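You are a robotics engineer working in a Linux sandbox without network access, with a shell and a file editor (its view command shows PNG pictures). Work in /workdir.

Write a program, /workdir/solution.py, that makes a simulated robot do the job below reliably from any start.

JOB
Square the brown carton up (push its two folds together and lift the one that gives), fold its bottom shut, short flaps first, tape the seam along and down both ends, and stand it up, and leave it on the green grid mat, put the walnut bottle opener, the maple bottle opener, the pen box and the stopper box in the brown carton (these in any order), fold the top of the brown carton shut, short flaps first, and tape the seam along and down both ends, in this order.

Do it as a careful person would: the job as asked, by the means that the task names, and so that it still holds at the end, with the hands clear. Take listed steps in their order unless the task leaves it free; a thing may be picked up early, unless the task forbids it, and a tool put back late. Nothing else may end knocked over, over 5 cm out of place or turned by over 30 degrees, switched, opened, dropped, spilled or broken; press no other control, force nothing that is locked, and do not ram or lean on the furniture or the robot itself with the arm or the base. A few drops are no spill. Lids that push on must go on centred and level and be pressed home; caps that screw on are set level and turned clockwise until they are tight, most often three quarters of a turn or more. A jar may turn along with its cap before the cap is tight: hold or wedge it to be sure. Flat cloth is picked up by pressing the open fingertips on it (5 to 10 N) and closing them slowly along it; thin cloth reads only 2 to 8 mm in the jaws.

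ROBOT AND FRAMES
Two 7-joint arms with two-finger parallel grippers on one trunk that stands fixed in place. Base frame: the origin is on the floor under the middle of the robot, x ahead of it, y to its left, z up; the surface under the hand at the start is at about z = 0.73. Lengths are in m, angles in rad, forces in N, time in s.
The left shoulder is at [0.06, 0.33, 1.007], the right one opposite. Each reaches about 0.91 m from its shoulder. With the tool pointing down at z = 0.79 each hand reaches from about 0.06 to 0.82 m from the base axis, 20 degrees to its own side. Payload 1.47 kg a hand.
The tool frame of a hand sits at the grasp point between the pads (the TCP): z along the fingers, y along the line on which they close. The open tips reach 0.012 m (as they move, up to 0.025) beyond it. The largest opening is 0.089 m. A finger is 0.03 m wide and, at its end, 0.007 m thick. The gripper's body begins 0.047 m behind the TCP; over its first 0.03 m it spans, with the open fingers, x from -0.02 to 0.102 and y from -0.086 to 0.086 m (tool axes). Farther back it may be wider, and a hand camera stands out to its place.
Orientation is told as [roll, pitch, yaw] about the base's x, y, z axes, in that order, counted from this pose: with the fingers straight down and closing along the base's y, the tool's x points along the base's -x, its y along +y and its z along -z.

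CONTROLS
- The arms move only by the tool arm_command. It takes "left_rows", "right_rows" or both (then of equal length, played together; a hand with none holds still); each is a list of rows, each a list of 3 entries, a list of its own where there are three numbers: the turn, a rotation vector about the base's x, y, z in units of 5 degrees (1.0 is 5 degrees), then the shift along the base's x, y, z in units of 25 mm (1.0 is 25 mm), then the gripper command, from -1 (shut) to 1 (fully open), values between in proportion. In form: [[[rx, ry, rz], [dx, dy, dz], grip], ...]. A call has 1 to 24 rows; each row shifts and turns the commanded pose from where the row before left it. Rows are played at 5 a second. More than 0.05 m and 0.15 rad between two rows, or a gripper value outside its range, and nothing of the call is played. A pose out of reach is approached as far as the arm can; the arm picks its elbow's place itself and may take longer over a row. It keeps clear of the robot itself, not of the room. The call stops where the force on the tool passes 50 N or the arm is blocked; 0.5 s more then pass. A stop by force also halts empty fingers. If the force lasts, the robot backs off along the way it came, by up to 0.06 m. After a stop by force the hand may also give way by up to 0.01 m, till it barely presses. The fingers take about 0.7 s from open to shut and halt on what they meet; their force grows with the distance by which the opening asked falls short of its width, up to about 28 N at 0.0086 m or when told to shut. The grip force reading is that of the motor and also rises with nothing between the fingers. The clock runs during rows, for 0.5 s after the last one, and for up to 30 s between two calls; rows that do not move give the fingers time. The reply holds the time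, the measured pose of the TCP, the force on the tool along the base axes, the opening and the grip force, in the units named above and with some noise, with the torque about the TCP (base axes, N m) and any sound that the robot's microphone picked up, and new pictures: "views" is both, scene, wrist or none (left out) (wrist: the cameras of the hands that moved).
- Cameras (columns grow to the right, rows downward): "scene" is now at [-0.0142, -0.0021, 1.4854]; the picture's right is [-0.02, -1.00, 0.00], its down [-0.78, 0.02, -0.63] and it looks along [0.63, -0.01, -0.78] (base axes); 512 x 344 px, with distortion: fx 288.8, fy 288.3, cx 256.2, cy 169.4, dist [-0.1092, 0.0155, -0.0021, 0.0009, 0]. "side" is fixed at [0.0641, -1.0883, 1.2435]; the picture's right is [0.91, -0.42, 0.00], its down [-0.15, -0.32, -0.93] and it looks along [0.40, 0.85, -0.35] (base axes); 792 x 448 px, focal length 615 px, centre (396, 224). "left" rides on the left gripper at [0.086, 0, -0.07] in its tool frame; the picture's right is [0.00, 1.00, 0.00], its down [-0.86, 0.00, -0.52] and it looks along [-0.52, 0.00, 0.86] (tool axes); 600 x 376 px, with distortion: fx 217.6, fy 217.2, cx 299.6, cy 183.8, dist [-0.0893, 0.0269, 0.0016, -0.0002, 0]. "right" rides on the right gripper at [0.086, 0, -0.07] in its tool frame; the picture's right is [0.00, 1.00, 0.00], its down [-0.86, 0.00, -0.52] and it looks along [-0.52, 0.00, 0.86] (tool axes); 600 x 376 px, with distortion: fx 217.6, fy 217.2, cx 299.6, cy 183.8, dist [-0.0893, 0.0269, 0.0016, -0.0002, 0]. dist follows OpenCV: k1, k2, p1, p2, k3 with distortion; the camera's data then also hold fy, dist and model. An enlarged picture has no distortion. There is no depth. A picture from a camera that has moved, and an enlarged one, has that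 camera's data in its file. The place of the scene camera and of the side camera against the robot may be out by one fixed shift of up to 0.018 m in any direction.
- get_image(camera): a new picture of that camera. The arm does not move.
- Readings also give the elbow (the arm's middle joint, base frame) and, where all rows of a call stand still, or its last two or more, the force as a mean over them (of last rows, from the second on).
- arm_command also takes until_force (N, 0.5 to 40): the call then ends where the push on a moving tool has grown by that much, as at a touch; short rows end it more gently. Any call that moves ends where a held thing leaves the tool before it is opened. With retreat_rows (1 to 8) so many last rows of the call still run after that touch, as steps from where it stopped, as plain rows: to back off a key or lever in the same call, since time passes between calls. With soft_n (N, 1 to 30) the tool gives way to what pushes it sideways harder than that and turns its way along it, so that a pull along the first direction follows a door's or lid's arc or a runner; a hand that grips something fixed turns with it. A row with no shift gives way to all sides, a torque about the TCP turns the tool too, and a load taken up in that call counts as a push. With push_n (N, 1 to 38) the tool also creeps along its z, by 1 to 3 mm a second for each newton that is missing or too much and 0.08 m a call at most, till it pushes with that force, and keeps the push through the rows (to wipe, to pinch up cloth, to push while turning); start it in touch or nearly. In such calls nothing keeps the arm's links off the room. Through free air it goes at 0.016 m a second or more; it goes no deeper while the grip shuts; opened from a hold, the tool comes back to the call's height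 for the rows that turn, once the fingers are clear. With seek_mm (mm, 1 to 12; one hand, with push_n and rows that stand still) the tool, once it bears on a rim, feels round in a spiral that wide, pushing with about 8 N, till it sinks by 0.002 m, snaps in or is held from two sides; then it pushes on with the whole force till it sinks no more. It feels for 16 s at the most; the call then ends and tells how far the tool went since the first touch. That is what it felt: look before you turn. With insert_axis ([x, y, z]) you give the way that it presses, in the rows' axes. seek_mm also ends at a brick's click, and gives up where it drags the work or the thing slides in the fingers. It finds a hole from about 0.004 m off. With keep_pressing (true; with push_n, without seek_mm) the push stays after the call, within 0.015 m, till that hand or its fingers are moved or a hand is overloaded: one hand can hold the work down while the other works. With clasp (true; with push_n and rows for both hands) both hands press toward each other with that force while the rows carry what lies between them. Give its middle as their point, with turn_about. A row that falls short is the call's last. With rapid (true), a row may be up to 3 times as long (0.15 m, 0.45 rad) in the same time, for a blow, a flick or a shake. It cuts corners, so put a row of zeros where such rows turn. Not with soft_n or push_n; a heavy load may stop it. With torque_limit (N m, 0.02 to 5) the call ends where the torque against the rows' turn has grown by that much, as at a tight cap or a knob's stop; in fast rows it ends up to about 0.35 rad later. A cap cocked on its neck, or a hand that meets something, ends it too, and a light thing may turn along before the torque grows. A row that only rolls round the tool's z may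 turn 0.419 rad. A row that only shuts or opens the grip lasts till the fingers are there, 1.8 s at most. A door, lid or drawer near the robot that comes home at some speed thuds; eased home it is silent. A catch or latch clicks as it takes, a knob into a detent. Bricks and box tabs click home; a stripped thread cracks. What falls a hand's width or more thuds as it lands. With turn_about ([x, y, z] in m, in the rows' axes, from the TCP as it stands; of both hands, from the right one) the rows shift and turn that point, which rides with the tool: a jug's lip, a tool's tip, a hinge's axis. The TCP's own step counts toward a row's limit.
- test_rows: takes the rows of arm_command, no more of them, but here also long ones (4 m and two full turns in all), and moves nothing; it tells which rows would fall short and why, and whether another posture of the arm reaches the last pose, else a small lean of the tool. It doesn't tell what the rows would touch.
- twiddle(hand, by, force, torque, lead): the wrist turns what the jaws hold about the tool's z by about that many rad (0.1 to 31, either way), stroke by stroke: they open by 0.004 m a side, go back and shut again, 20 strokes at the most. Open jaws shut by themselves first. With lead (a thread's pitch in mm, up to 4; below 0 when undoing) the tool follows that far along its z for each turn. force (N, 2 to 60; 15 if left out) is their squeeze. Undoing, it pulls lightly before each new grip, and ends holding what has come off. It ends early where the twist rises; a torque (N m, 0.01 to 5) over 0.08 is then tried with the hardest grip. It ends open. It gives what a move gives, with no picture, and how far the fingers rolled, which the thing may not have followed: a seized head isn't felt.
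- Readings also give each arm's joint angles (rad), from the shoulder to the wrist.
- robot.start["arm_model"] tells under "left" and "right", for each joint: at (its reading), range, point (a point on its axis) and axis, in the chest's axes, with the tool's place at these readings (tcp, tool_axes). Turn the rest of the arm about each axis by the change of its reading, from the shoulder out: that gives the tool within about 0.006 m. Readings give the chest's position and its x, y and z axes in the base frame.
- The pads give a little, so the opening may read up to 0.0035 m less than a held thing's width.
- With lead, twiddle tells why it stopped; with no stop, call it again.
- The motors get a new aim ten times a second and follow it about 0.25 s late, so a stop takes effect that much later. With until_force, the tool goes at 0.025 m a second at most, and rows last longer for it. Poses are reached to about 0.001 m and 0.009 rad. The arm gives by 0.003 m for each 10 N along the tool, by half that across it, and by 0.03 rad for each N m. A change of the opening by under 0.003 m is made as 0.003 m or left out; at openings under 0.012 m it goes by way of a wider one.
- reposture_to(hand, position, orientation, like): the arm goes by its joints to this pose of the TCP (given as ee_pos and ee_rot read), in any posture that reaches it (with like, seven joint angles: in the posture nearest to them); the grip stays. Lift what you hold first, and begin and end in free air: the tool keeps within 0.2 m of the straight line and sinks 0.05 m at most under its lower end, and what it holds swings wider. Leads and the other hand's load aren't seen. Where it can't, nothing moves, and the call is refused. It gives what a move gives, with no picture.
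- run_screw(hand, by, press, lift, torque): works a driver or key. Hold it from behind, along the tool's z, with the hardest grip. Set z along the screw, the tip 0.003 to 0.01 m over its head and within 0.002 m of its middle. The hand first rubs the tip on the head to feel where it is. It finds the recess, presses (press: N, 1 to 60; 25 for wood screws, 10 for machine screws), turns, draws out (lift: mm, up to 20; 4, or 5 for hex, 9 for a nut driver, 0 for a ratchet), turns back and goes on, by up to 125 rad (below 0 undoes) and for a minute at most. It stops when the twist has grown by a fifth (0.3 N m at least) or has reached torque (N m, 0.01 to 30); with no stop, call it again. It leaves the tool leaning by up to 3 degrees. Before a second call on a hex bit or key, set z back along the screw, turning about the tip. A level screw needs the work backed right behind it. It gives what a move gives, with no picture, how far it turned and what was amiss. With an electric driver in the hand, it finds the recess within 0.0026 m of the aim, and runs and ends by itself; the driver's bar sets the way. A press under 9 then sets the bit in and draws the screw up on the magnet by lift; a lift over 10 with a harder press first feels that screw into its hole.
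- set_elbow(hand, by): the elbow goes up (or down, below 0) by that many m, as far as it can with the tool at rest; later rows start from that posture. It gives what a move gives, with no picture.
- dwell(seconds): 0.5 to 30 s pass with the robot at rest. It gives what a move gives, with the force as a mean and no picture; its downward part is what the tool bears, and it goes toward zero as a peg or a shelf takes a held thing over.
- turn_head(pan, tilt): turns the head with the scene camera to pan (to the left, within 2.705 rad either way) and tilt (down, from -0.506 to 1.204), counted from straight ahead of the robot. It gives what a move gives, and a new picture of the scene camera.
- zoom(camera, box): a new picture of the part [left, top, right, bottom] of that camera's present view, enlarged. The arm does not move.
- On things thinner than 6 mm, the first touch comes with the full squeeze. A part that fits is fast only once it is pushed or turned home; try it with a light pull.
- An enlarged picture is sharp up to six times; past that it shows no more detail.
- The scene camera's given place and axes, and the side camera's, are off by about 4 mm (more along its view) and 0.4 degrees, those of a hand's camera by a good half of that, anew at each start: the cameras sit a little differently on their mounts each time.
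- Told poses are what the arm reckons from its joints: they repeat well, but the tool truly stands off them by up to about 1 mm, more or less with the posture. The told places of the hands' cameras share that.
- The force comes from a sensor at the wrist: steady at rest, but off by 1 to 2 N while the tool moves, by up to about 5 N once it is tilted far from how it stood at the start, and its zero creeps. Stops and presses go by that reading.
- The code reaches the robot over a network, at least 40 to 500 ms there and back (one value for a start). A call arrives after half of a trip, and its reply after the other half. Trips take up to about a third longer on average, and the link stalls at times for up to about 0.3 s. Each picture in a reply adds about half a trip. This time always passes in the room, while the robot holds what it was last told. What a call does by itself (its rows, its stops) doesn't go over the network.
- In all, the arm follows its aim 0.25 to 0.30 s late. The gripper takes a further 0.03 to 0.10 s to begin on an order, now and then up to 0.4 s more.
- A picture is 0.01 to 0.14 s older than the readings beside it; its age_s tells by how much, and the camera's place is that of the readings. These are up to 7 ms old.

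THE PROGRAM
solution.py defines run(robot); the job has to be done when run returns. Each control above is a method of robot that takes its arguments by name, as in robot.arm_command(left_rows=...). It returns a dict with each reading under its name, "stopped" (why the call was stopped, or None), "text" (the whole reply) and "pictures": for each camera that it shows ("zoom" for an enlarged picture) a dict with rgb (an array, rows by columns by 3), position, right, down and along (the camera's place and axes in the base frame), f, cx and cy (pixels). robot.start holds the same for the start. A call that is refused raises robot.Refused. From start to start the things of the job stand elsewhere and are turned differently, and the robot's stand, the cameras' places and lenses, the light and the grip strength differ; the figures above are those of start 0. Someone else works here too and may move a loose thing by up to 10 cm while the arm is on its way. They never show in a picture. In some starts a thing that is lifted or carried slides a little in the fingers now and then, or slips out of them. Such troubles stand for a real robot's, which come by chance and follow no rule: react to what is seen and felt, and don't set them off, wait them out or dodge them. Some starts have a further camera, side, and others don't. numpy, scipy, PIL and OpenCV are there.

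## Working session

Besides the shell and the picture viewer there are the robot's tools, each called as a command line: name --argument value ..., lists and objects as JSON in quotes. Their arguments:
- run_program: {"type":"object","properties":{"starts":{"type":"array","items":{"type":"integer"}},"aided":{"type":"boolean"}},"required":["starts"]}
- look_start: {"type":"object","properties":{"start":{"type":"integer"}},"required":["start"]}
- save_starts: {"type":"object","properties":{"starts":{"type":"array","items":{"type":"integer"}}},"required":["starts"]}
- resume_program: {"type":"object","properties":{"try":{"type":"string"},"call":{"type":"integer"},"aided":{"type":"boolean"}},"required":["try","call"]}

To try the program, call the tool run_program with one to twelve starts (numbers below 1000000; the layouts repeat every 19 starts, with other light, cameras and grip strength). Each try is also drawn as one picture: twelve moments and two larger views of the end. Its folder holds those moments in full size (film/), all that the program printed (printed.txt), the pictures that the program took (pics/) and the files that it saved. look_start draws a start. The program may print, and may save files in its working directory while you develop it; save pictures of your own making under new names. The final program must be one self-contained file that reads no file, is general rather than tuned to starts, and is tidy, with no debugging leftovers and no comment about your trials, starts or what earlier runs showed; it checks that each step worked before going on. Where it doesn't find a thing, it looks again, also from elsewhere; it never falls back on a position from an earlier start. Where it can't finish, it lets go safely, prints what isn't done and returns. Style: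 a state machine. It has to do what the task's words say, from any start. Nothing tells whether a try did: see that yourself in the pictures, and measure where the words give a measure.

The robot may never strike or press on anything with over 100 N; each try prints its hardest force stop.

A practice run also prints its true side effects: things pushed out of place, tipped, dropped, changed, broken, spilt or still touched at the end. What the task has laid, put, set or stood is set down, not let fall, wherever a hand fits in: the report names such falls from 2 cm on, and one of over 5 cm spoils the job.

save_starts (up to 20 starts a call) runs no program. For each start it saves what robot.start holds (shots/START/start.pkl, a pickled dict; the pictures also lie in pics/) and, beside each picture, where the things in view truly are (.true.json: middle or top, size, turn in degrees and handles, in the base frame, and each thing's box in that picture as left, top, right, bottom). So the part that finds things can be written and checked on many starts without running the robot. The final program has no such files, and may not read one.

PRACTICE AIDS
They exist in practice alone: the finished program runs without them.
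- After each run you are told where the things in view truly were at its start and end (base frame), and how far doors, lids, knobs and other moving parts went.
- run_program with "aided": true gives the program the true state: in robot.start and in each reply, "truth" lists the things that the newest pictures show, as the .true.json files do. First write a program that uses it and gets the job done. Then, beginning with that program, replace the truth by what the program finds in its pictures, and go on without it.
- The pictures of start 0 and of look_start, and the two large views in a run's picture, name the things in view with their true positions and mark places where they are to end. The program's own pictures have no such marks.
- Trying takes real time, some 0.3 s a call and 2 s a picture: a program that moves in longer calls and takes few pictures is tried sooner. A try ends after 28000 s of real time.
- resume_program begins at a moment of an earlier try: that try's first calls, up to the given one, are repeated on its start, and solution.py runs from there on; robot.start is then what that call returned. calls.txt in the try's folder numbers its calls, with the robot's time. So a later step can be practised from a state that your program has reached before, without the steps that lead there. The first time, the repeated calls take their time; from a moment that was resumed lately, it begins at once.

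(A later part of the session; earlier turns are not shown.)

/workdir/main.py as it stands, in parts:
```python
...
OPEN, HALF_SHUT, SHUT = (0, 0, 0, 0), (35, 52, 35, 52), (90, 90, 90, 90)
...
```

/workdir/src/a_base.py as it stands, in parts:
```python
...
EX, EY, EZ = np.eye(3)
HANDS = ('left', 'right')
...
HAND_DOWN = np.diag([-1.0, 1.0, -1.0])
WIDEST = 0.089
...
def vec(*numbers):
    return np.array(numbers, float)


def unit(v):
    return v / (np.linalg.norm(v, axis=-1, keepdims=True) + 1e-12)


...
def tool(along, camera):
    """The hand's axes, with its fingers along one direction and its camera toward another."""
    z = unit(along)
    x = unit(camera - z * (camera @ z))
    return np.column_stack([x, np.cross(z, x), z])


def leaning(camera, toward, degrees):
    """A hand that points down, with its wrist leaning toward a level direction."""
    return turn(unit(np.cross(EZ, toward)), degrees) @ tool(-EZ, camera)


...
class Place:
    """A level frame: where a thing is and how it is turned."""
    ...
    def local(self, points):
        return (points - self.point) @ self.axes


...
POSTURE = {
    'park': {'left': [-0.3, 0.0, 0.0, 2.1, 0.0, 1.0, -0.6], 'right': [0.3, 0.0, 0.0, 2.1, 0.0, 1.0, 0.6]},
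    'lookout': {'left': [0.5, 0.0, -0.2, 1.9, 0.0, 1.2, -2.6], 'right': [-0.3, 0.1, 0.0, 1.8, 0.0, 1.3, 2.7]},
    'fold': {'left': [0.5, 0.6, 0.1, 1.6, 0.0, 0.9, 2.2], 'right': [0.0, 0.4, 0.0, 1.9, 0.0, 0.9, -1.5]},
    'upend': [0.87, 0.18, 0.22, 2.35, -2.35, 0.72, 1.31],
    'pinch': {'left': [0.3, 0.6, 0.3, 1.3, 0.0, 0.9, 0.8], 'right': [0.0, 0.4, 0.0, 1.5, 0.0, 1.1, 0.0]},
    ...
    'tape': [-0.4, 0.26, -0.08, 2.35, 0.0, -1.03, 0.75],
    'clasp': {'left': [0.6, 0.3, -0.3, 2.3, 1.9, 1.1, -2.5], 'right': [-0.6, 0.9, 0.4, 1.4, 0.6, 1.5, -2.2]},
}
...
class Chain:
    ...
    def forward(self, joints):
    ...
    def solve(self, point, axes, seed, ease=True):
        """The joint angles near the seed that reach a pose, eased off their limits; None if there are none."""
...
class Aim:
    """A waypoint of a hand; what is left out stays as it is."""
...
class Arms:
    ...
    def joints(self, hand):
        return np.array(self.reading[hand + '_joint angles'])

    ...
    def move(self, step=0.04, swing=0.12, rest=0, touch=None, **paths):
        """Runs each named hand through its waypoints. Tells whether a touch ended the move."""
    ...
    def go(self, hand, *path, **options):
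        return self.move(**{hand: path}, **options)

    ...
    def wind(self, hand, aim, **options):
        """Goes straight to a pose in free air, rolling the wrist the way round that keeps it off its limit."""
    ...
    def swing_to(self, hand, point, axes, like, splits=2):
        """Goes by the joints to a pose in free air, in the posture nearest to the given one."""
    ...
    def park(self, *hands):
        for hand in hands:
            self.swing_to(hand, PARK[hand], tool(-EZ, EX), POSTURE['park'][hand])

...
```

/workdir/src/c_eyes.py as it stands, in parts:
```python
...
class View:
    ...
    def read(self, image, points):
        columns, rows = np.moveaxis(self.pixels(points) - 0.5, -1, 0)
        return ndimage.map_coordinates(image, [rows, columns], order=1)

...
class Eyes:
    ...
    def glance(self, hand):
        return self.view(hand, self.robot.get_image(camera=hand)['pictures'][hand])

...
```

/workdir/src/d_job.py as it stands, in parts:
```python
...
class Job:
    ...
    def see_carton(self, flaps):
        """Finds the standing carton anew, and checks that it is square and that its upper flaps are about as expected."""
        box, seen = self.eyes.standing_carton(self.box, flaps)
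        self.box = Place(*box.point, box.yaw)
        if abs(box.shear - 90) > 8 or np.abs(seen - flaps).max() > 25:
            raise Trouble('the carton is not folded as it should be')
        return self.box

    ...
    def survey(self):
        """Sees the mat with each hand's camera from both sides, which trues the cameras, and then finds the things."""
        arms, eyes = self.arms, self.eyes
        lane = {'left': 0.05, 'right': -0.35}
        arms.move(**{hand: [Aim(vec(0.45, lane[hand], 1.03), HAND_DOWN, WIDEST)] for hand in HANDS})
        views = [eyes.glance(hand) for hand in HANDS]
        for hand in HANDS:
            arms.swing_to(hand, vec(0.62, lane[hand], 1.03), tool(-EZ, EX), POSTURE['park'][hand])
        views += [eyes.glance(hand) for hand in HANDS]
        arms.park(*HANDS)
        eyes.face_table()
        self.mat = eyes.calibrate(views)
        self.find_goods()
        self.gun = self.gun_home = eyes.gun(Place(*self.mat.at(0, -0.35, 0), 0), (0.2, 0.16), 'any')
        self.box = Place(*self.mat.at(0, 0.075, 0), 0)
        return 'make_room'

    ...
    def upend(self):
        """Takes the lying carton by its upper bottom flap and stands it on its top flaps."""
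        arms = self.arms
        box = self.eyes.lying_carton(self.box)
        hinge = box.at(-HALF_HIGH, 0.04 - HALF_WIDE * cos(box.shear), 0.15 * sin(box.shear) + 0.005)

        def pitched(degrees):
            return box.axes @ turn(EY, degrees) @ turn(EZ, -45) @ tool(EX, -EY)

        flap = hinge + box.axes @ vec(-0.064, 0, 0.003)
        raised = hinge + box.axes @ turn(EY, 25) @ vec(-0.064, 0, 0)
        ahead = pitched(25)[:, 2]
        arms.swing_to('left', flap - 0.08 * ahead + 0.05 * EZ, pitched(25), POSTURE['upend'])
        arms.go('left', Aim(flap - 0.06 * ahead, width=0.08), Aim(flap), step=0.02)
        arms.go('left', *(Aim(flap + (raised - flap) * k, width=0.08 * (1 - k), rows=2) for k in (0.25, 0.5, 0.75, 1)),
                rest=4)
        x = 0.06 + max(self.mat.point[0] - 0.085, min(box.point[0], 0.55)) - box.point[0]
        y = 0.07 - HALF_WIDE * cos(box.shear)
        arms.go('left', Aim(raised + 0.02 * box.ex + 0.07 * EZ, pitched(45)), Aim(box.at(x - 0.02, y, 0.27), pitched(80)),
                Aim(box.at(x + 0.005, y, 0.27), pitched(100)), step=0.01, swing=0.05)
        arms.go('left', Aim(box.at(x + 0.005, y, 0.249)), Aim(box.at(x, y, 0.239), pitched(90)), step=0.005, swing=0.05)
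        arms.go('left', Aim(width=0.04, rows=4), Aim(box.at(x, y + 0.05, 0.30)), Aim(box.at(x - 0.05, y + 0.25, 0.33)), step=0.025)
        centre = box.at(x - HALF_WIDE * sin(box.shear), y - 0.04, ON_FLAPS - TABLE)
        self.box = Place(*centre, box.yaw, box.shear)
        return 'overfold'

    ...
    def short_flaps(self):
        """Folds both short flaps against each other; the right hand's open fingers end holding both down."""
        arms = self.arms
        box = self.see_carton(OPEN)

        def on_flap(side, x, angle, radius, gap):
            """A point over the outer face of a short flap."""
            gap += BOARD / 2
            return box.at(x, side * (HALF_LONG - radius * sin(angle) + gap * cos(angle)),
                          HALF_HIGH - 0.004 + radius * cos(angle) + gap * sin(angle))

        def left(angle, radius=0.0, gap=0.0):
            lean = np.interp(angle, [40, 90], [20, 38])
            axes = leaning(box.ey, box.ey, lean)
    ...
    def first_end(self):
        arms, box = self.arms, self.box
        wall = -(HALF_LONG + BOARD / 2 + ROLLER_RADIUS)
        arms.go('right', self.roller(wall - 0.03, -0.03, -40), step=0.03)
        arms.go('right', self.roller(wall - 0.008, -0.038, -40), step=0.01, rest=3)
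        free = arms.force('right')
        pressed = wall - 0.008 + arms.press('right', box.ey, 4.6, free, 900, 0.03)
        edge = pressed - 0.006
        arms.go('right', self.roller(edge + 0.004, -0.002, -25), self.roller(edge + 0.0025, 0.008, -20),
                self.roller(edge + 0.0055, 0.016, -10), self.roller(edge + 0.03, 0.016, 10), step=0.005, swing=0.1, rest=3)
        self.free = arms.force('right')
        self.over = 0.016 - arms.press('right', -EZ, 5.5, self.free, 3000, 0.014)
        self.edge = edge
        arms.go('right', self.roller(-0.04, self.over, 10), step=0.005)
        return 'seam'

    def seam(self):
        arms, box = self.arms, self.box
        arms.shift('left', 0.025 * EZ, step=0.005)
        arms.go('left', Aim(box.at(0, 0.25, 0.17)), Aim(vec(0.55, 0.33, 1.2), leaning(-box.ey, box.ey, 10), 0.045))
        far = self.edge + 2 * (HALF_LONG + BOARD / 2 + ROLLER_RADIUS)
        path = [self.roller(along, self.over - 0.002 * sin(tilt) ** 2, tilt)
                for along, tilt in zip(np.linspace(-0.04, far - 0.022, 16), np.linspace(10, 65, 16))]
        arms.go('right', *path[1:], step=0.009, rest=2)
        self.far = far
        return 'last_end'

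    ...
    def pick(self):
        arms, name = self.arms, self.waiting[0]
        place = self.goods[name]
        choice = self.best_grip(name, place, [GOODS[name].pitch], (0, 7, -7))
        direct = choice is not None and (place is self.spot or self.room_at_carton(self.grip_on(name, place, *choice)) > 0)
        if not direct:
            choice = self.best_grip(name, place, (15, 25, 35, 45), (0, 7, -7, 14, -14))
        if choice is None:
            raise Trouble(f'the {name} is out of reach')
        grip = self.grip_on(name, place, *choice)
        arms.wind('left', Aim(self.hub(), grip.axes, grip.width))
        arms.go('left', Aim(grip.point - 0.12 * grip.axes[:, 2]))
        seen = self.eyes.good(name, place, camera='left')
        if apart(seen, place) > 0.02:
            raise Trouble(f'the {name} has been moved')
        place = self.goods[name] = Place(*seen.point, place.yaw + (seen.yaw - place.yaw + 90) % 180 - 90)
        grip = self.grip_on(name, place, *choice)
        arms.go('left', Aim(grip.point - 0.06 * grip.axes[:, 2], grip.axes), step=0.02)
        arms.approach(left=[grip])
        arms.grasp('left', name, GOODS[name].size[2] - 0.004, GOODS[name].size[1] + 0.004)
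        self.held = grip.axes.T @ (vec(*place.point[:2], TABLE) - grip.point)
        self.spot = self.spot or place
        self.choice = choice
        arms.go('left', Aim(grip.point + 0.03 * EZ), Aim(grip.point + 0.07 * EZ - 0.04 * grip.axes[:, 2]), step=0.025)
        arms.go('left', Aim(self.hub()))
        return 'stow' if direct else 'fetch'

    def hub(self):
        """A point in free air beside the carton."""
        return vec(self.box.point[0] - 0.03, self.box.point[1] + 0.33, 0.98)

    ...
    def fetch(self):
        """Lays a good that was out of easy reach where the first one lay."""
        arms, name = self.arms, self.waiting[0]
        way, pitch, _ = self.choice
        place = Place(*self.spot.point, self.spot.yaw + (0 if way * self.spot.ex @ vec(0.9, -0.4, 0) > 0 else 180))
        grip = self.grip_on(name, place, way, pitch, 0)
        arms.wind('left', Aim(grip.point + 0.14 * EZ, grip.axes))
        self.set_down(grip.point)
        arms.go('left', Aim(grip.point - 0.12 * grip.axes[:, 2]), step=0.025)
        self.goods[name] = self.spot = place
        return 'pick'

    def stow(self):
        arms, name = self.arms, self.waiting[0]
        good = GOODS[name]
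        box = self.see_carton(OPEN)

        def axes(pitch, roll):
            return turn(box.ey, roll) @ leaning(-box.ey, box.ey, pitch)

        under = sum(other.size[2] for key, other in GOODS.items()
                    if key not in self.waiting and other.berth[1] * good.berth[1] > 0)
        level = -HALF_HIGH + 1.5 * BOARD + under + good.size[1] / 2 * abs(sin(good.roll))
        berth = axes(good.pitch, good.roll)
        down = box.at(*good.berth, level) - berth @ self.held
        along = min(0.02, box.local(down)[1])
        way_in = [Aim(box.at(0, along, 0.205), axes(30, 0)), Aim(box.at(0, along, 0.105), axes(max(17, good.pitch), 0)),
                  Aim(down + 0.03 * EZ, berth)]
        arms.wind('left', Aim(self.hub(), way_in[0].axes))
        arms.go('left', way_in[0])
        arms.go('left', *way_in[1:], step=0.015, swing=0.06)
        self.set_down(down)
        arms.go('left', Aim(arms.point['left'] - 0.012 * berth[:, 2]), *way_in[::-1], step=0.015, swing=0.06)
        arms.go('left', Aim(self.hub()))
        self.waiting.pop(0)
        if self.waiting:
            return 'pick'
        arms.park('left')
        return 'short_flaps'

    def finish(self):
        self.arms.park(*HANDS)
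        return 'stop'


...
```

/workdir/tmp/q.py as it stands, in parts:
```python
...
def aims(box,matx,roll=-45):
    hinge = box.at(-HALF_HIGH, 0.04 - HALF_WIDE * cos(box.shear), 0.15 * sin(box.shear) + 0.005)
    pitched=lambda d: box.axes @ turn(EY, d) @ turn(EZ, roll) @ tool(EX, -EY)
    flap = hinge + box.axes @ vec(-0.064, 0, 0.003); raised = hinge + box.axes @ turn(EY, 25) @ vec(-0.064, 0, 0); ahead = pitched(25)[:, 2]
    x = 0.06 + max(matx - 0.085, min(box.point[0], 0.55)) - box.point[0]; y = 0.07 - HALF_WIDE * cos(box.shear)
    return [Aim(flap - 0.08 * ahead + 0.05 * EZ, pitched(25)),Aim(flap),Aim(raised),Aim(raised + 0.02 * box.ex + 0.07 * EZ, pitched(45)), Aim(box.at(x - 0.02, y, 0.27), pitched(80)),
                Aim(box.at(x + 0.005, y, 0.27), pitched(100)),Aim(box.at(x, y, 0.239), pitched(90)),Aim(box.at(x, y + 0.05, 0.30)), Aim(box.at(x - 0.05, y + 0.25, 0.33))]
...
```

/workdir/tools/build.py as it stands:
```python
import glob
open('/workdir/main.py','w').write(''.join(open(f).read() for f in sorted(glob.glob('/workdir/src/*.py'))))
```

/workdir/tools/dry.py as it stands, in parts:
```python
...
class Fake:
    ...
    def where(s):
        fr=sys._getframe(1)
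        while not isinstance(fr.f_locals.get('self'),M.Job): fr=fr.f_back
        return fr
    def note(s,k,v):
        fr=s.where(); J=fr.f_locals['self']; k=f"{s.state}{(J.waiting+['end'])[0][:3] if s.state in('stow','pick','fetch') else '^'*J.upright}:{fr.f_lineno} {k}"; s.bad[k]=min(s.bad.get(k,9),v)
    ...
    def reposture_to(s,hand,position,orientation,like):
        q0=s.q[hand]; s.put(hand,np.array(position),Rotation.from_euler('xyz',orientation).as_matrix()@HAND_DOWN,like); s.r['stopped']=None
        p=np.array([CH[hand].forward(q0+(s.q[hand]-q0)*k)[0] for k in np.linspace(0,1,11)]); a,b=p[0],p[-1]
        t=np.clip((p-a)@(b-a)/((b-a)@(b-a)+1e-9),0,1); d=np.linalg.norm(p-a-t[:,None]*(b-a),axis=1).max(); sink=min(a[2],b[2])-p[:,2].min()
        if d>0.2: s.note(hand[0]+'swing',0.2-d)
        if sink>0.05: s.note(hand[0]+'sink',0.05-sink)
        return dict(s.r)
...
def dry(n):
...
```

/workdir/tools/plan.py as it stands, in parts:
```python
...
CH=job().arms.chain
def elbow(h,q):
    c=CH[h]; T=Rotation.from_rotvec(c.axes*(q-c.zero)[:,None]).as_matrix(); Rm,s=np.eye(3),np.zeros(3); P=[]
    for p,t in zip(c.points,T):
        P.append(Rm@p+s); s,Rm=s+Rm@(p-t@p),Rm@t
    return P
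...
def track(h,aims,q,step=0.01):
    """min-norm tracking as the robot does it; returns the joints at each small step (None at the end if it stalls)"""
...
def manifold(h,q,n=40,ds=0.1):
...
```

```bash
cd /workdir && cat > tmp/q2.py <<'E'
from q import *
c=CH['left']
for bx,by,mx in((0.558,-0.197,0.638),(0.54,-0.11,0.588),(0.508,-0.06,0.488),(0.54,-0.06,0.538)):
    A=aims(Place(bx,by,TABLE,0,57),mx); q0=c.solve(A[0].point,A[0].axes,np.array([0.7,0.1,0.3,2.35,0.3,-0.6,-1.5])); print('box',bx,by,q0)
    for q in manifold('left',q0)[::5]:
        T=track('left',A[1:],q); ok=T[-1] is not None; T=np.array([t for t in T if t is not None])
        print('  ',q,ok,len(T),'J5 %.2f %.2f'%(T[:,4].min(),T[:,4].max()),'J7 %.2f %.2f'%(T[:,6].min(),T[:,6].max()),'min|J6| %.2f'%np.abs(T[:,5]).min(),'step %.2f'%np.abs(np.diff(T,axis=0)).max(),'end',T[-1],elbow('left',q)[3])
E
cd tmp; python3 q2.py
```

```text
box 0.558 -0.197 [ 0.79  0.44  0.3   2.47  0.3  -1.06 -1.46]
   [-0.02  1.71  1.67  2.33  0.28 -1.52 -3.02] False 29 J5 0.13 1.37 J7 -3.05 -2.99 min|J6| 0.78 step 0.19 end [-0.    1.11  1.56  1.63  1.37 -0.78 -3.05] [0.35 0.28 0.97]
   [-0.03  1.4   1.5   2.35  0.36 -1.43 -2.69] False 29 J5 0.19 1.37 J7 -3.05 -2.67 min|J6| 0.78 step 0.18 end [-0.    1.11  1.56  1.63  1.37 -0.78 -3.05] [0.35 0.29 1.05]
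   [ 0.02  1.09  1.33  2.38  0.41 -1.33 -2.36] False 29 J5 0.23 1.56 J7 -2.99 -2.36 min|J6| 0.54 step 0.19 end [ 0.04  0.86  1.31  1.65  1.56 -0.54 -2.99] [0.32 0.27 1.13]
   [ 0.13  0.81  1.12  2.42  0.41 -1.22 -2.05] True 83 J5 0.25 1.14 J7 -2.21 -1.21 min|J6| 0.02 step 0.19 end [ 0.13  0.12  0.06  1.81  0.84  1.18 -1.71] [0.28 0.25 1.19]
   [ 0.34  0.6   0.84  2.44  0.38 -1.14 -1.78] True 83 J5 0.25 0.80 J7 -1.86 -1.13 min|J6| 0.02 step 0.07 end [-0.19  0.13  0.4   1.82  0.8   1.15 -1.68] [0.23 0.23 1.23]
   [ 0.61  0.48  0.51  2.46  0.33 -1.08 -1.56] True 83 J5 0.23 0.71 J7 -1.63 -1.03 min|J6| 0.01 step 0.07 end [-0.62  0.18  0.89  1.83  0.71  1.1  -1.63] [0.19 0.21 1.25]
   [ 0.92  0.43  0.16  2.47  0.28 -1.05 -1.39] True 83 J5 -0.21 0.28 J7 -1.40 -0.91 min|J6| 0.01 step 0.09 end [-1.04  0.54  1.49  1.86  0.24  0.93 -1.33] [0.16 0.19 1.25]
   [ 1.23  0.43 -0.19  2.48  0.23 -1.02 -1.23] True 83 J5 -0.63 0.23 J7 -1.23 -0.55 min|J6| 0.02 step 0.15 end [-1.04  0.85  1.65  1.87 -0.19  0.93 -1.04] [0.13 0.17 1.25]
   [ 1.53  0.47 -0.53  2.49  0.16 -0.99 -1.05] True 83 J5 -1.04 0.16 J7 -1.05 -0.16 min|J6| 0.03 step 0.27 end [-1.01  1.02  1.72  1.85 -0.43  0.98 -0.88] [0.09 0.16 1.25]
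   [ 1.8   0.58 -0.85  2.5   0.06 -0.98 -0.82] True 83 J5 -1.34 0.08 J7 -0.84 0.26 min|J6| 0.01 step 0.56 end [-1.    1.07  1.74  1.85 -0.49  1.   -0.84] [0.06 0.14 1.23]
   [ 1.99  0.77 -1.12  2.5  -0.06 -0.98 -0.52] False 36 J5 -1.94 0.01 J7 -0.52 1.60 min|J6| 0.45 step 0.25 end [ 0.77  0.99 -0.58  0.73 -1.94 -1.02  1.6 ] [0.01 0.11 1.2 ]
   [ 2.1   1.01 -1.32  2.49 -0.2  -1.01 -0.18] False 36 J5 -1.71 -0.06 J7 -0.18 1.56 min|J6| 0.64 step 0.22 end [ 0.85  1.04 -0.83  0.75 -1.71 -1.1   1.56] [-0.03  0.08  1.15]
   [ 2.15  1.29 -1.48  2.46 -0.32 -1.07  0.17] False 36 J5 -1.50 -0.14 J7 0.17 1.56 min|J6| 0.88 step 0.22 end [ 0.9   1.1  -1.07  0.75 -1.5  -1.19  1.56] [-0.05  0.06  1.08]
   [ 2.14  1.59 -1.63  2.43 -0.39 -1.17  0.52] False 36 J5 -1.27 -0.20 J7 0.52 1.59 min|J6| 1.03 step 0.22 end [ 0.93  1.19 -1.33  0.74 -1.27 -1.28  1.59] [-0.05  0.06  1.  ]
box 0.54 -0.11 [ 0.66  0.3   0.29  2.76  0.14 -1.19 -1.35]
   [-0.27  1.75  1.66  2.64  0.29 -1.6  -3.03] False 30 J5 0.09 1.42 J7 -3.05 -3.02 min|J6| 0.78 step 0.20 end [-0.34  1.12  1.71  1.93  1.42 -0.78 -3.05] [0.35 0.36 0.96]
   [-0.28  1.42  1.54  2.67  0.34 -1.5  -2.69] False 30 J5 0.12 1.42 J7 -3.05 -2.68 min|J6| 0.78 step 0.16 end [-0.34  1.12  1.71  1.93  1.42 -0.78 -3.05] [0.35 0.36 1.05]
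   [-0.26  1.09  1.42  2.7   0.35 -1.4  -2.35] False 30 J5 0.13 1.71 J7 -3.05 -2.35 min|J6| 0.41 step 0.31 end [-0.35  0.72  1.47  1.93  1.71 -0.41 -3.05] [0.33 0.35 1.14]
   [-0.18  0.77  1.26  2.72  0.31 -1.31 -2.02] True 83 J5 0.13 0.81 J7 -2.10 -1.22 min|J6| 0.03 step 0.09 end [-0.68  0.07  0.7   1.88  0.78  1.29 -1.81] [0.28 0.32 1.21]
   [-0.    0.52  1.03  2.74  0.25 -1.24 -1.73] True 83 J5 0.13 0.67 J7 -1.87 -1.12 min|J6| 0.02 step 0.08 end [-1.21  0.16  1.29  1.89  0.67  1.22 -1.74] [0.23 0.29 1.25]
   [ 0.28  0.37  0.71  2.76  0.19 -1.21 -1.52] True 83 J5 -0.25 0.19 J7 -1.67 -0.95 min|J6| 0.02 step 0.08 end [-1.32  0.75  1.69  1.93 -0.01  1.03 -1.26] [0.19 0.26 1.27]
   [ 0.6   0.31  0.36  2.76  0.15 -1.19 -1.38] True 83 J5 -0.94 0.15 J7 -1.46 -0.41 min|J6| 0.03 step 0.15 end [-1.23  1.11  1.81  1.91 -0.44  1.11 -0.95] [0.16 0.24 1.27]
   [ 0.93  0.29  0.01  2.76  0.11 -1.18 -1.27] False 41 J5 -2.29 0.11 J7 -1.27 1.75 min|J6| 0.33 step 0.50 end [ 0.5   1.12 -0.51  0.42 -1.95 -1.33  1.75] [0.14 0.22 1.27]
   [ 1.26  0.3  -0.34  2.77  0.07 -1.17 -1.15] False 41 J5 -2.13 0.07 J7 -1.15 1.74 min|J6| 0.46 step 0.33 end [ 0.52  1.12 -0.61  0.42 -1.86 -1.35  1.74] [0.12 0.21 1.27]
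   [ 1.58  0.36 -0.69  2.77  0.02 -1.17 -1.01] False 41 J5 -1.95 0.03 J7 -1.01 1.70 min|J6| 0.54 step 0.28 end [ 0.56  1.11 -0.71  0.49 -1.77 -1.36  1.7 ] [0.09 0.19 1.27]
   [ 1.86  0.5  -1.01  2.77 -0.06 -1.17 -0.81] False 41 J5 -1.82 -0.00 J7 -0.81 1.69 min|J6| 0.61 step 0.29 end [ 0.57  1.12 -0.79  0.5  -1.69 -1.38  1.69] [0.06 0.16 1.25]
   [ 2.05  0.73 -1.26  2.76 -0.16 -1.19 -0.52] False 41 J5 -1.69 -0.03 J7 -0.52 1.69 min|J6| 0.71 step 0.29 end [ 0.59  1.13 -0.86  0.51 -1.63 -1.39  1.69] [0.01 0.12 1.21]
   [ 2.13  1.03 -1.42  2.74 -0.26 -1.25 -0.18] False 41 J5 -1.55 -0.07 J7 -0.18 1.69 min|J6| 0.91 step 0.29 end [ 0.6   1.14 -0.94  0.51 -1.55 -1.42  1.69] [-0.03  0.09  1.15]
   [ 2.16  1.35 -1.53  2.72 -0.32 -1.33  0.17] False 41 J5 -1.46 -0.10 J7 0.17 1.69 min|J6| 1.18 step 0.29 end [ 0.61  1.16 -1.04  0.5  -1.46 -1.44  1.69] [-0.05  0.06  1.07]
   [ 2.14  1.68 -1.65  2.69 -0.35 -1.43  0.51] False 41 J5 -1.37 -0.13 J7 0.51 1.69 min|J6| 1.26 step 0.25 end [ 0.63  1.18 -1.15  0.52 -1.37 -1.47  1.69] [-0.05  0.06  0.98]
box 0.508 -0.06 [ 0.63  0.22  0.29  2.95  0.1  -1.29 -1.31]
   [-0.38  1.58  1.59  2.86  0.32 -1.64 -2.81] False 31 J5 0.06 1.50 J7 -3.05 -2.81 min|J6| 0.78 step 0.26 end [-0.54  1.12  1.82  2.11  1.5  -0.78 -3.05] [0.35 0.39 1.01]
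   [-0.38  1.24  1.5   2.88  0.33 -1.54 -2.47] False 31 J5 0.08 1.55 J7 -3.05 -2.47 min|J6| 0.69 step 0.12 end [-0.56  1.03  1.78  2.11  1.55 -0.69 -3.05] [0.34 0.39 1.1 ]
   [-0.35  0.9   1.4   2.91  0.31 -1.45 -2.14] True 83 J5 0.08 1.02 J7 -2.19 -1.28 min|J6| 0.04 step 0.12 end [-1.07 -0.06  0.93  1.97  0.84  1.43 -1.94] [0.3  0.36 1.18]
   [-0.25  0.59  1.24  2.93  0.25 -1.37 -1.81] True 83 J5 0.08 0.51 J7 -1.96 -1.19 min|J6| 0.03 step 0.09 end [-1.7   0.4   1.78  2.01  0.43  1.18 -1.65] [0.24 0.32 1.24]
   [-0.02  0.36  0.98  2.95  0.18 -1.32 -1.56] True 83 J5 -0.36 0.18 J7 -1.78 -0.93 min|J6| 0.02 step 0.13 end [-1.5   0.92  1.83  2.03 -0.16  1.11 -1.2 ] [0.19 0.29 1.27]
   [ 0.29  0.26  0.64  2.95  0.13 -1.3  -1.41] False 46 J5 -2.48 0.13 J7 -1.59 1.87 min|J6| 0.33 step 0.37 end [ 0.3   1.04  0.11  0.53 -2.47 -1.36  1.87] [0.16 0.27 1.28]
   [ 0.63  0.22  0.29  2.95  0.1  -1.29 -1.31] False 46 J5 -2.32 0.10 J7 -1.40 1.82 min|J6| 0.48 step 0.23 end [ 0.35  1.03 -0.07  0.56 -2.31 -1.38  1.82] [0.14 0.25 1.28]
   [ 0.97  0.21 -0.06  2.96  0.07 -1.29 -1.24] False 46 J5 -2.12 0.07 J7 -1.24 1.76 min|J6| 0.53 step 0.22 end [ 0.41  1.03 -0.31  0.6  -2.09 -1.42  1.76] [0.13 0.24 1.28]
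   [ 1.32  0.22 -0.42  2.96  0.04 -1.28 -1.16] False 46 J5 -1.95 0.04 J7 -1.16 1.72 min|J6| 0.57 step 0.21 end [ 0.48  1.04 -0.53  0.62 -1.9  -1.47  1.72] [0.11 0.23 1.28]
   [ 1.65  0.28 -0.77  2.96  0.   -1.28 -1.05] False 46 J5 -1.82 0.02 J7 -1.05 1.70 min|J6| 0.60 step 0.21 end [ 0.52  1.06 -0.69  0.64 -1.76 -1.52  1.7 ] [0.09 0.21 1.28]
   [ 1.94  0.42 -1.09  2.96 -0.06 -1.29 -0.87] False 46 J5 -1.73 0.01 J7 -0.87 1.69 min|J6| 0.64 step 0.21 end [ 0.54  1.08 -0.78  0.64 -1.68 -1.54  1.69] [0.05 0.18 1.26]
   [ 2.12  0.67 -1.32  2.95 -0.16 -1.31 -0.58] False 46 J5 -1.67 -0.01 J7 -0.58 1.69 min|J6| 0.72 step 0.21 end [ 0.56  1.09 -0.85  0.64 -1.62 -1.56  1.69] [0.   0.14 1.23]
   [ 2.19  0.99 -1.45  2.93 -0.26 -1.37 -0.24] False 46 J5 -1.57 -0.03 J7 -0.24 1.69 min|J6| 0.98 step 0.21 end [ 0.58  1.11 -0.96  0.64 -1.53 -1.6   1.69] [-0.04  0.1   1.16]
   [ 2.21  1.33 -1.54  2.91 -0.31 -1.46  0.1 ] False 46 J5 -1.41 -0.05 J7 0.10 1.70 min|J6| 1.29 step 0.21 end [ 0.6   1.16 -1.11  0.64 -1.38 -1.65  1.7 ] [-0.07  0.07  1.08]
   [ 2.2   1.67 -1.62  2.88 -0.33 -1.55  0.44] False 46 J5 -1.35 -0.07 J7 0.44 1.70 min|J6| 1.38 step 0.21 end [ 0.61  1.17 -1.15  0.63 -1.35 -1.66  1.7 ] [-0.07  0.06  0.98]
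box 0.54 -0.06 [ 0.55  0.24  0.25  2.89 -0.03 -1.25 -1.31]
   [-0.46  1.75  1.65  2.8   0.33 -1.56 -3.03] False 29 J5 0.09 1.33 J7 -3.05 -3.03 min|J6| 0.87 step 0.14 end [-0.5   1.24  1.82  2.12  1.33 -0.87 -3.05] [0.34 0.41 0.96]
   [-0.48  1.41  1.56  2.83  0.33 -1.46 -2.69] False 29 J5 0.08 1.34 J7 -3.05 -2.69 min|J6| 0.85 step 0.10 end [-0.5   1.22  1.81  2.12  1.34 -0.85 -3.05] [0.34 0.42 1.05]
   [-0.47  1.07  1.46  2.85  0.29 -1.37 -2.35] True 83 J5 0.06 1.32 J7 -2.52 -1.29 min|J6| 0.01 step 0.21 end [-0.81  0.09  0.74  1.86  0.74  1.36 -1.86] [0.32 0.4  1.14]
   [-0.41  0.75  1.33  2.87  0.21 -1.3  -2.01] True 83 J5 0.04 0.70 J7 -2.11 -1.23 min|J6| 0.03 step 0.08 end [-1.1   0.12  1.05  1.86  0.7   1.33 -1.83] [0.27 0.37 1.21]
   [-0.25  0.49  1.11  2.88  0.11 -1.26 -1.71] True 83 J5 0.02 0.29 J7 -1.90 -1.12 min|J6| 0.00 step 0.08 end [-1.44  0.52  1.59  1.9   0.28  1.15 -1.54] [0.22 0.32 1.26]
   [ 0.03  0.33  0.8   2.89  0.04 -1.25 -1.5 ] True 83 J5 -0.57 0.05 J7 -1.71 -0.85 min|J6| 0.02 step 0.11 end [-1.36  0.98  1.76  1.9  -0.25  1.15 -1.15] [0.19 0.29 1.27]
   [ 0.35  0.26  0.46  2.89 -0.   -1.25 -1.37] False 43 J5 -2.41 0.00 J7 -1.51 1.75 min|J6| 0.31 step 0.43 end [ 0.39  1.12 -0.39  0.4  -2.04 -1.41  1.75] [0.17 0.27 1.28]
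   [ 0.69  0.23  0.1   2.89 -0.04 -1.25 -1.28] False 43 J5 -2.28 -0.03 J7 -1.31 1.75 min|J6| 0.48 step 0.33 end [ 0.4   1.12 -0.43  0.41 -2.   -1.42  1.75] [0.15 0.25 1.28]
   [ 1.03  0.24 -0.25  2.89 -0.07 -1.25 -1.19] False 43 J5 -2.08 -0.04 J7 -1.19 1.69 min|J6| 0.55 step 0.28 end [ 0.45  1.1  -0.58  0.49 -1.86 -1.44  1.69] [0.13 0.23 1.28]
   [ 1.36  0.28 -0.6   2.88 -0.11 -1.26 -1.08] False 43 J5 -1.90 -0.06 J7 -1.08 1.69 min|J6| 0.61 step 0.30 end [ 0.47  1.12 -0.7   0.49 -1.75 -1.46  1.69] [0.11 0.22 1.28]
   [ 1.67  0.38 -0.94  2.88 -0.16 -1.27 -0.93] False 43 J5 -1.78 -0.07 J7 -0.93 1.68 min|J6| 0.67 step 0.31 end [ 0.48  1.13 -0.79  0.49 -1.67 -1.49  1.68] [0.09 0.19 1.27]
   [ 1.9   0.6  -1.21  2.87 -0.23 -1.31 -0.68] False 43 J5 -1.68 -0.08 J7 -0.68 1.68 min|J6| 0.76 step 0.31 end [ 0.49  1.14 -0.85  0.49 -1.61 -1.5   1.68] [0.05 0.14 1.24]
   [ 2.02  0.9  -1.38  2.85 -0.3  -1.39 -0.35] False 43 J5 -1.57 -0.09 J7 -0.35 1.68 min|J6| 0.95 step 0.31 end [ 0.5   1.15 -0.91  0.49 -1.55 -1.52  1.68] [0.01 0.1  1.18]
   [ 2.05  1.23 -1.5   2.82 -0.33 -1.48 -0.01] False 43 J5 -1.47 -0.09 J7 -0.01 1.68 min|J6| 1.24 step 0.31 end [ 0.51  1.17 -1.    0.49 -1.47 -1.54  1.68] [-0.02  0.06  1.1 ]
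   [ 2.06  1.57 -1.59  2.8  -0.32 -1.58  0.32] False 43 J5 -1.36 -0.08 J7 0.32 1.69 min|J6| 1.41 step 0.29 end [ 0.53  1.19 -1.12  0.49 -1.36 -1.57  1.69] [-0.03  0.05  1.01]
```

```bash
cd /workdir && sed -i "s/'upend': \[0.87, 0.18, 0.22, 2.35, -2.35, 0.72, 1.31\]/'upend': [-0.1, 0.65, 1.15, 2.72, 0.27, -1.26, -1.9]/" src/a_base.py && python3 tools/build.py && time python3 tools/dry.py -v 2>&1 | cut -c1-700
```

```text
0 [ 0.55 -0.15] [] upend:985 lsink -0.026; turn_over:1214 rsink -0.016; finish^:1348 lsink -0.084
1 [ 0.55 -0.15] [] upend:985 lsink -0.001; finish^:1348 lsink -0.084
2 [ 0.596 -0.192] ['drag', 'fetch sto'] square:931 lreach -0.003; square:936 lreach 0.006; square:964 lreach -0.008; upend:991 lreach 0.003; upend:993 lreach 0.005; last_end:1157 lreach 0.006; put_gun:1178 lreach 0.004; turn_over:1214 rsink -0.001; picksto:1288 lreach 0.005; picksto:1289 lreach 0.005; picksto:1293 lreach 0.002; finish^:1348 lsink -0.085
3 [ 0.55 -0.15] ['drag'] survey:856 rJ7 0.002; upend:985 lsink -0.024; finish^:1348 lsink -0.084
4 [ 0.55 -0.1 ] [] survey:856 rJ7 0.018; upend:985 lsink -0.048; overfold:1009 lsink -0.008; finish^:1348 lsink -0.079
5 [ 0.55 -0.15] [] upend:985 lsink -0.004; stowend:1344 lswing -0.019; stowend:1344 lsink -0.117; finish^:1348 lsink -0.084
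6 [ 0.55 -0.15] ['fetch sto'] stowsto:1336 lJ1 0.000; stowsto:1337 lJ1 0.000; stowsto:1337 lSTALL 0.000; stowsto:1303 lSTALL 0.000; stowsto:1304 lSTALL 0.000; stowsto:1305 lSTALL 0.000; stowsto:1339 lSTALL 0.000; stowsto:1339 lJ1 0.000; stowwal:1303 lJ1 0.017; stowwal:1304 lJ1 0.014; stowwal:1305 lJ1 0.014; stowpen:1304 lJ1 0.018; stowpen:1305 lJ1 0.018; finish^:1348 lsink -0.084
7 [ 0.596 -0.15 ] ['drag'] upend:985 lsink -0.028; take_gun:1122 rsink -0.027; put_gun:1182 rsink -0.013; turn_over:1214 rsink -0.098; take_gun^:1122 rsink -0.027; put_gun^:1182 rsink -0.020; finish^:1348 lsink -0.080
8 [ 0.55 -0.15] [] survey:856 lJ7 0.000; survey:859 lswing -0.036; upend:985 lsink -0.010; turn_over:1214 rsink -0.006; finish^:1348 lsink -0.084
9 [ 0.55  -0.179] ['drag'] finish^:1348 lsink -0.087
10 [ 0.528 -0.1  ] ['drag'] survey:856 lJ7 0.000; survey:856 rJ7 0.003; survey:859 lswing -0.036; upend:985 lsink -0.044; overfold:1009 lsink -0.052; take_gun:1117 rJ7 0.000; take_gun:1118 rJ7 0.000; put_gun:1184 rJ7 0.000; put_gun:1185 rJ7 0.000; take_gun^:1117 rJ7 0.000; take_gun^:1118 rJ7 0.000; put_gun^:1184 rJ7 0.000; put_gun^:1185 rJ7 0.000
11 [ 0.55 -0.1 ] [] survey:856 lJ7 0.000; survey:856 rJ7 0.001; survey:859 lswing -0.036; upend:985 lsink -0.048; overfold:1009 lsink -0.008; picksto:1281 lreach 0.005; picksto:1293 lreach 0.007; finish^:1348 lsink -0.079
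12 [ 0.55 -0.17] ['fetch sto'] stowend:1344 lsink -0.011; finish^:1348 lsink -0.086
13 [ 0.55 -0.15] ['fetch sto'] square:931 rSTALL 0.000; upend:985 lsink -0.021; finish^:1348 lsink -0.084
14 [ 0.55 -0.15] ['drag'] finish^:1348 lsink -0.084
15 [ 0.55 -0.15] ['fetch sto'] upend:985 lsink -0.006; turn_over:1214 rsink -0.001; finish^:1348 lsink -0.084
16 [ 0.55 -0.15] ['drag', 'fetch sto'] upend:985 lsink -0.011; stowwal:1336 lJ1 0.000; stowwal:1337 lJ1 0.000; stowwal:1303 lJ1 0.000; stowwal:1304 lJ1 0.000; stowwal:1305 lJ1 0.000; stowwal:1339 lJ1 0.013; pickpen:1281 lreach 0.006; pickpen:1293 lreach 0.008; stowpen:1337 lJ1 0.010; stowpen:1303 lJ1 0.007; stowpen:1304 lJ1 0.003; stowpen:1305 lJ1 0.003; stowpen:1339 lJ1 0.014; finish^:1348 lsink -0.084
17 [ 0.55  -0.165] [] square:931 rSTALL 0.000; finish^:1348 lsink -0.086
18 [ 0.596 -0.15 ] ['fetch pen'] upend:985 lsink -0.012; turn_over:1214 rsink -0.011; finish^:1348 lsink -0.080
real	0m35.535s
user	0m35.600s
sys	0m0.091s
```

```bash
cd /workdir && python3 - <<'E'
def rep(a,b,n=1):
    global s
    assert s.count(a)>=1,a
    s=s.replace(a,b)
p='src/d_job.py'; s=open(p).read()
rep("""        arms.move(**{hand: [Aim(vec(0.45, lane[hand], 1.03), HAND_DOWN, WIDEST)] for hand in HANDS})
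        views = [eyes.glance(hand) for hand in HANDS]
        for hand in HANDS:
            arms.swing_to(hand, vec(0.62, lane[hand], 1.03), tool(-EZ, EX), POSTURE['park'][hand])
        views += [eyes.glance(hand) for hand in HANDS]
""","""        arms.move(**{hand: [Aim(width=WIDEST)] for hand in HANDS})
        views = []
        for hand in HANDS:
            arms.swing_to(hand, vec(0.45, lane[hand], 1.03), HAND_DOWN, arms.joints(hand))
            views.append(eyes.glance(hand))
        for hand in HANDS:
            arms.swing_to(hand, vec(0.62, lane[hand], 1.03), tool(-EZ, EX), POSTURE['park'][hand])
            views.append(eyes.glance(hand))
""")
rep("lane = {'left': 0.05, 'right': -0.35}","lane = {'left': 0.05, 'right': -0.3}")
rep("""        arms.swing_to('left', flap - 0.08 * ahead + 0.05 * EZ, pitched(25), POSTURE['upend'])
        arms.go('left', Aim(flap - 0.06 * ahead, width=0.08), Aim(flap), step=0.02)
""","""        arms.swing_to('left', flap - 0.07 * ahead + 0.12 * EZ, pitched(25), POSTURE['upend'])
        arms.go('left', Aim(flap - 0.06 * ahead, width=0.08), Aim(flap), step=0.02)
""")
rep("""        arms.wind('left', Aim(self.hub(), grip.axes, grip.width))
        arms.go('left', Aim(grip.point - 0.12 * grip.axes[:, 2]))
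""","""        arms.swing_to('left', self.over(grip), grip.axes, POSTURE['fill'])
        arms.go('left', Aim(grip.point - 0.12 * grip.axes[:, 2], width=grip.width))
""")
rep("""        arms.go('left', Aim(grip.point + 0.03 * EZ), Aim(grip.point + 0.07 * EZ - 0.04 * grip.axes[:, 2]), step=0.025)
        arms.go('left', Aim(self.hub()))
""","""        arms.go('left', Aim(grip.point + 0.03 * EZ - 0.01 * grip.axes[:, 2]), Aim(self.over(grip)), step=0.025)
""")
rep("""    def hub(self):""","""    def over(self, grip):
        \"\"\"A point in free air over a grip.\"\"\"
        back = unit((self.arms.chain['left'].points[1] - grip.point) * (1, 1, 0))
        return grip.point - 0.1 * grip.axes[:, 2] + 0.11 * EZ + 0.04 * back

    def hub(self):""")
rep("""        arms.wind('left', Aim(grip.point + 0.14 * EZ, grip.axes))
""","""        arms.swing_to('left', self.over(grip), grip.axes, POSTURE['fill'])
        arms.go('left', Aim(grip.point + 0.08 * EZ))
""")
rep("""        arms.go('left', Aim(grip.point - 0.12 * grip.axes[:, 2]), step=0.025)
        self.goods[name] = self.spot = place""","""        arms.go('left', Aim(grip.point - 0.06 * grip.axes[:, 2]), Aim(self.over(grip)), step=0.025)
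        self.goods[name] = self.spot = place""")
rep("""        arms.wind('left', Aim(self.hub(), way_in[0].axes))
""","""        arms.swing_to('left', self.hub(), way_in[0].axes, POSTURE['fill'])
""")
rep("""        box = self.see_carton(OPEN)

        def axes(pitch, roll):""","""        arms.swing_to('left', self.hub(), leaning(-self.box.ey, self.box.ey, 30), POSTURE['fill'])
        box = self.see_carton(OPEN)

        def axes(pitch, roll):""")
rep("""        arms.swing_to('left', self.hub(), way_in[0].axes, POSTURE['fill'])
""","")
rep("""        self.arms.park(*HANDS)
        return 'stop'""","""        self.arms.park('right')
        return 'stop'""")
rep("self.over = 0.016 -","self.ride = 0.016 -"); rep("self.over, 10)","self.ride, 10)"); rep("self.over - 0.002","self.ride - 0.002")
open(p,'w').write(s)
p='src/a_base.py'; s=open(p).read()
rep("    'clasp':","    'fill': [-0.3, 0.2, 0.0, 1.8, 0.0, 1.1, 0.0],\n    'clasp':")
open(p,'w').write(s)
p='tools/dry.py'; s=open(p).read()
rep("        if d>0.2:","""        J=s.where().f_locals['self']; b=J.box
        if b is not None:
            lie=b.point[2]<0.74; top=(0.745 if s.state in('make_room','square') else 0.87) if lie else b.point[2]+(0.05 if s.state in('take_gun','put_gun','turn_over','finish','check_tape') and not(s.state=='turn_over' and J.upright) else 0.124)
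            half=vec(0.125,0.2) if lie else vec(0.08,0.16 if b.shear<80 else 0.115); worst=9
            for k in np.linspace(0,1,15):
                t,R=CH[hand].forward(q0+(s.q[hand]-q0)*k)[:2]
                parts=[(0,0.04,0.015,0.012),(0,-0.04,0.015,0.012),(0,0.06,-0.055,0.025),(0,-0.06,-0.055,0.025),(0,0,-0.1,0.06),(0.085,0,-0.08,0.035),(0,0,-0.2,0.06)]
                if hand in J.arms.loads: parts+=[(-0.196,0.034,0,0.03),(-0.09,0,0,0.06),(0.1,0,0,0.015)] if hand=='right' else[(0.075,0,0.02,0.02),(-0.075,0,0.02,0.02)]
                for x in parts:
                    w=t+R@x[:3]; o=np.r_[np.abs(b.local(w)[:2])-half,w[2]-top]; worst=min(worst,np.linalg.norm(np.maximum(o,0))-x[3],w[2]-x[3]-0.77)
            if worst<0.03: s.note(hand[0]+'CLOSE',worst)
        if d>0.2:""")
open(p,'w').write(s)
E
python3 tools/build.py && time python3 tools/dry.py -v 2>&1 | cut -c1-500
```

```text
0 [ 0.55 -0.15] [] upend:989 lCLOSE 0.000; upend:989 lsink -0.053; overfold:1013 lCLOSE 0.028; turn_over:1218 rsink -0.016
1 [ 0.55 -0.15] [] upend:989 lCLOSE 0.027; upend:989 lsink -0.024; overfold:1013 lCLOSE 0.030
2 [ 0.596 -0.192] ['drag', 'fetch sto'] square:935 lreach -0.003; square:940 lreach 0.006; square:968 lreach -0.008; upend:995 lreach 0.003; upend:997 lreach 0.005; overfold:1013 lCLOSE 0.026; last_end:1161 lreach 0.006; put_gun:1182 lreach 0.004; turn_over:1218 rsink -0.001; picksto:1292 lreach 0.005; picksto:1293 lreach 0.005; picksto:1297 lreach 0.005
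3 [ 0.55 -0.15] ['drag'] upend:989 lCLOSE -0.000; upend:989 lsink -0.053; overfold:1013 lCLOSE 0.028; turn_over:1218 rCLOSE 0.028; stowwal:1331 lCLOSE -0.023; stowwal:1331 lsink -0.103
4 [ 0.55 -0.1 ] [] upend:989 lCLOSE -0.012; upend:989 lsink -0.096; overfold:1013 lCLOSE -0.012; overfold:1013 lsink -0.016
5 [ 0.55 -0.15] [] upend:989 lCLOSE 0.023; upend:989 lsink -0.028; overfold:1013 lCLOSE 0.030
6 [ 0.55 -0.15] ['fetch sto'] upend:989 lsink -0.020; overfold:1013 lCLOSE 0.029; fetchsto:1321 lsink -0.006
7 [ 0.596 -0.15 ] ['drag'] upend:989 lCLOSE 0.004; upend:989 lsink -0.049; overfold:1013 lCLOSE 0.027; take_gun:1126 rsink -0.027; put_gun:1186 rsink -0.013; turn_over:1218 rCLOSE -0.001; turn_over:1218 rsink -0.098; take_gun^:1126 rsink -0.027; put_gun^:1186 rsink -0.020
8 [ 0.55 -0.15] [] survey:860 lswing -0.005; survey:863 lswing -0.090; upend:989 lCLOSE 0.016; upend:989 lsink -0.035; overfold:1013 lCLOSE 0.030; turn_over:1218 rsink -0.006
9 [ 0.55  -0.179] ['drag'] overfold:1013 lCLOSE 0.027
10 [ 0.528 -0.1  ] ['drag'] survey:863 lswing -0.094; upend:989 lCLOSE -0.016; upend:989 lsink -0.118; overfold:1013 lCLOSE -0.012; overfold:1013 lsink -0.049; take_gun:1121 rJ7 0.000; take_gun:1122 rJ7 0.000; put_gun:1188 rJ7 0.000; put_gun:1189 rJ7 0.000; take_gun^:1121 rJ7 0.000; take_gun^:1122 rJ7 0.000; put_gun^:1188 rJ7 0.000; put_gun^:1189 rJ7 0.000
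11 [ 0.55 -0.1 ] [] survey:863 lswing -0.097; upend:989 lCLOSE -0.012; upend:989 lsink -0.096; overfold:1013 lCLOSE -0.012; overfold:1013 lsink -0.016; picksto:1285 lreach 0.005
12 [ 0.55 -0.17] ['fetch sto'] upend:989 lsink -0.005; overfold:1013 lCLOSE 0.028; stowwal:1331 lCLOSE 0.003; stowwal:1331 lsink -0.088
13 [ 0.55 -0.15] ['fetch sto'] square:935 rSTALL 0.000; upend:989 lCLOSE 0.001; upend:989 lsink -0.052; overfold:1013 lCLOSE 0.028
14 [ 0.55 -0.15] ['drag'] upend:989 lsink -0.020; overfold:1013 lCLOSE 0.029
15 [ 0.55 -0.15] ['fetch sto'] upend:989 lCLOSE 0.021; upend:989 lsink -0.031; overfold:1013 lCLOSE 0.030; turn_over:1218 rsink -0.001
16 [ 0.55 -0.15] ['drag', 'fetch sto'] upend:989 lCLOSE 0.018; upend:989 lsink -0.034; overfold:1013 lCLOSE 0.030; fetchsto:1321 lsink -0.005; pickpen:1285 lreach 0.006
17 [ 0.55  -0.165] [] square:935 rSTALL 0.000; upend:989 lsink -0.003; overfold:1013 lCLOSE 0.028
18 [ 0.596 -0.15 ] ['fetch pen'] upend:989 lCLOSE 0.019; upend:989 lsink -0.033; overfold:1013 lCLOSE 0.029; turn_over:1218 rsink -0.011
real	0m35.523s
user	0m35.401s
sys	0m0.185s
```

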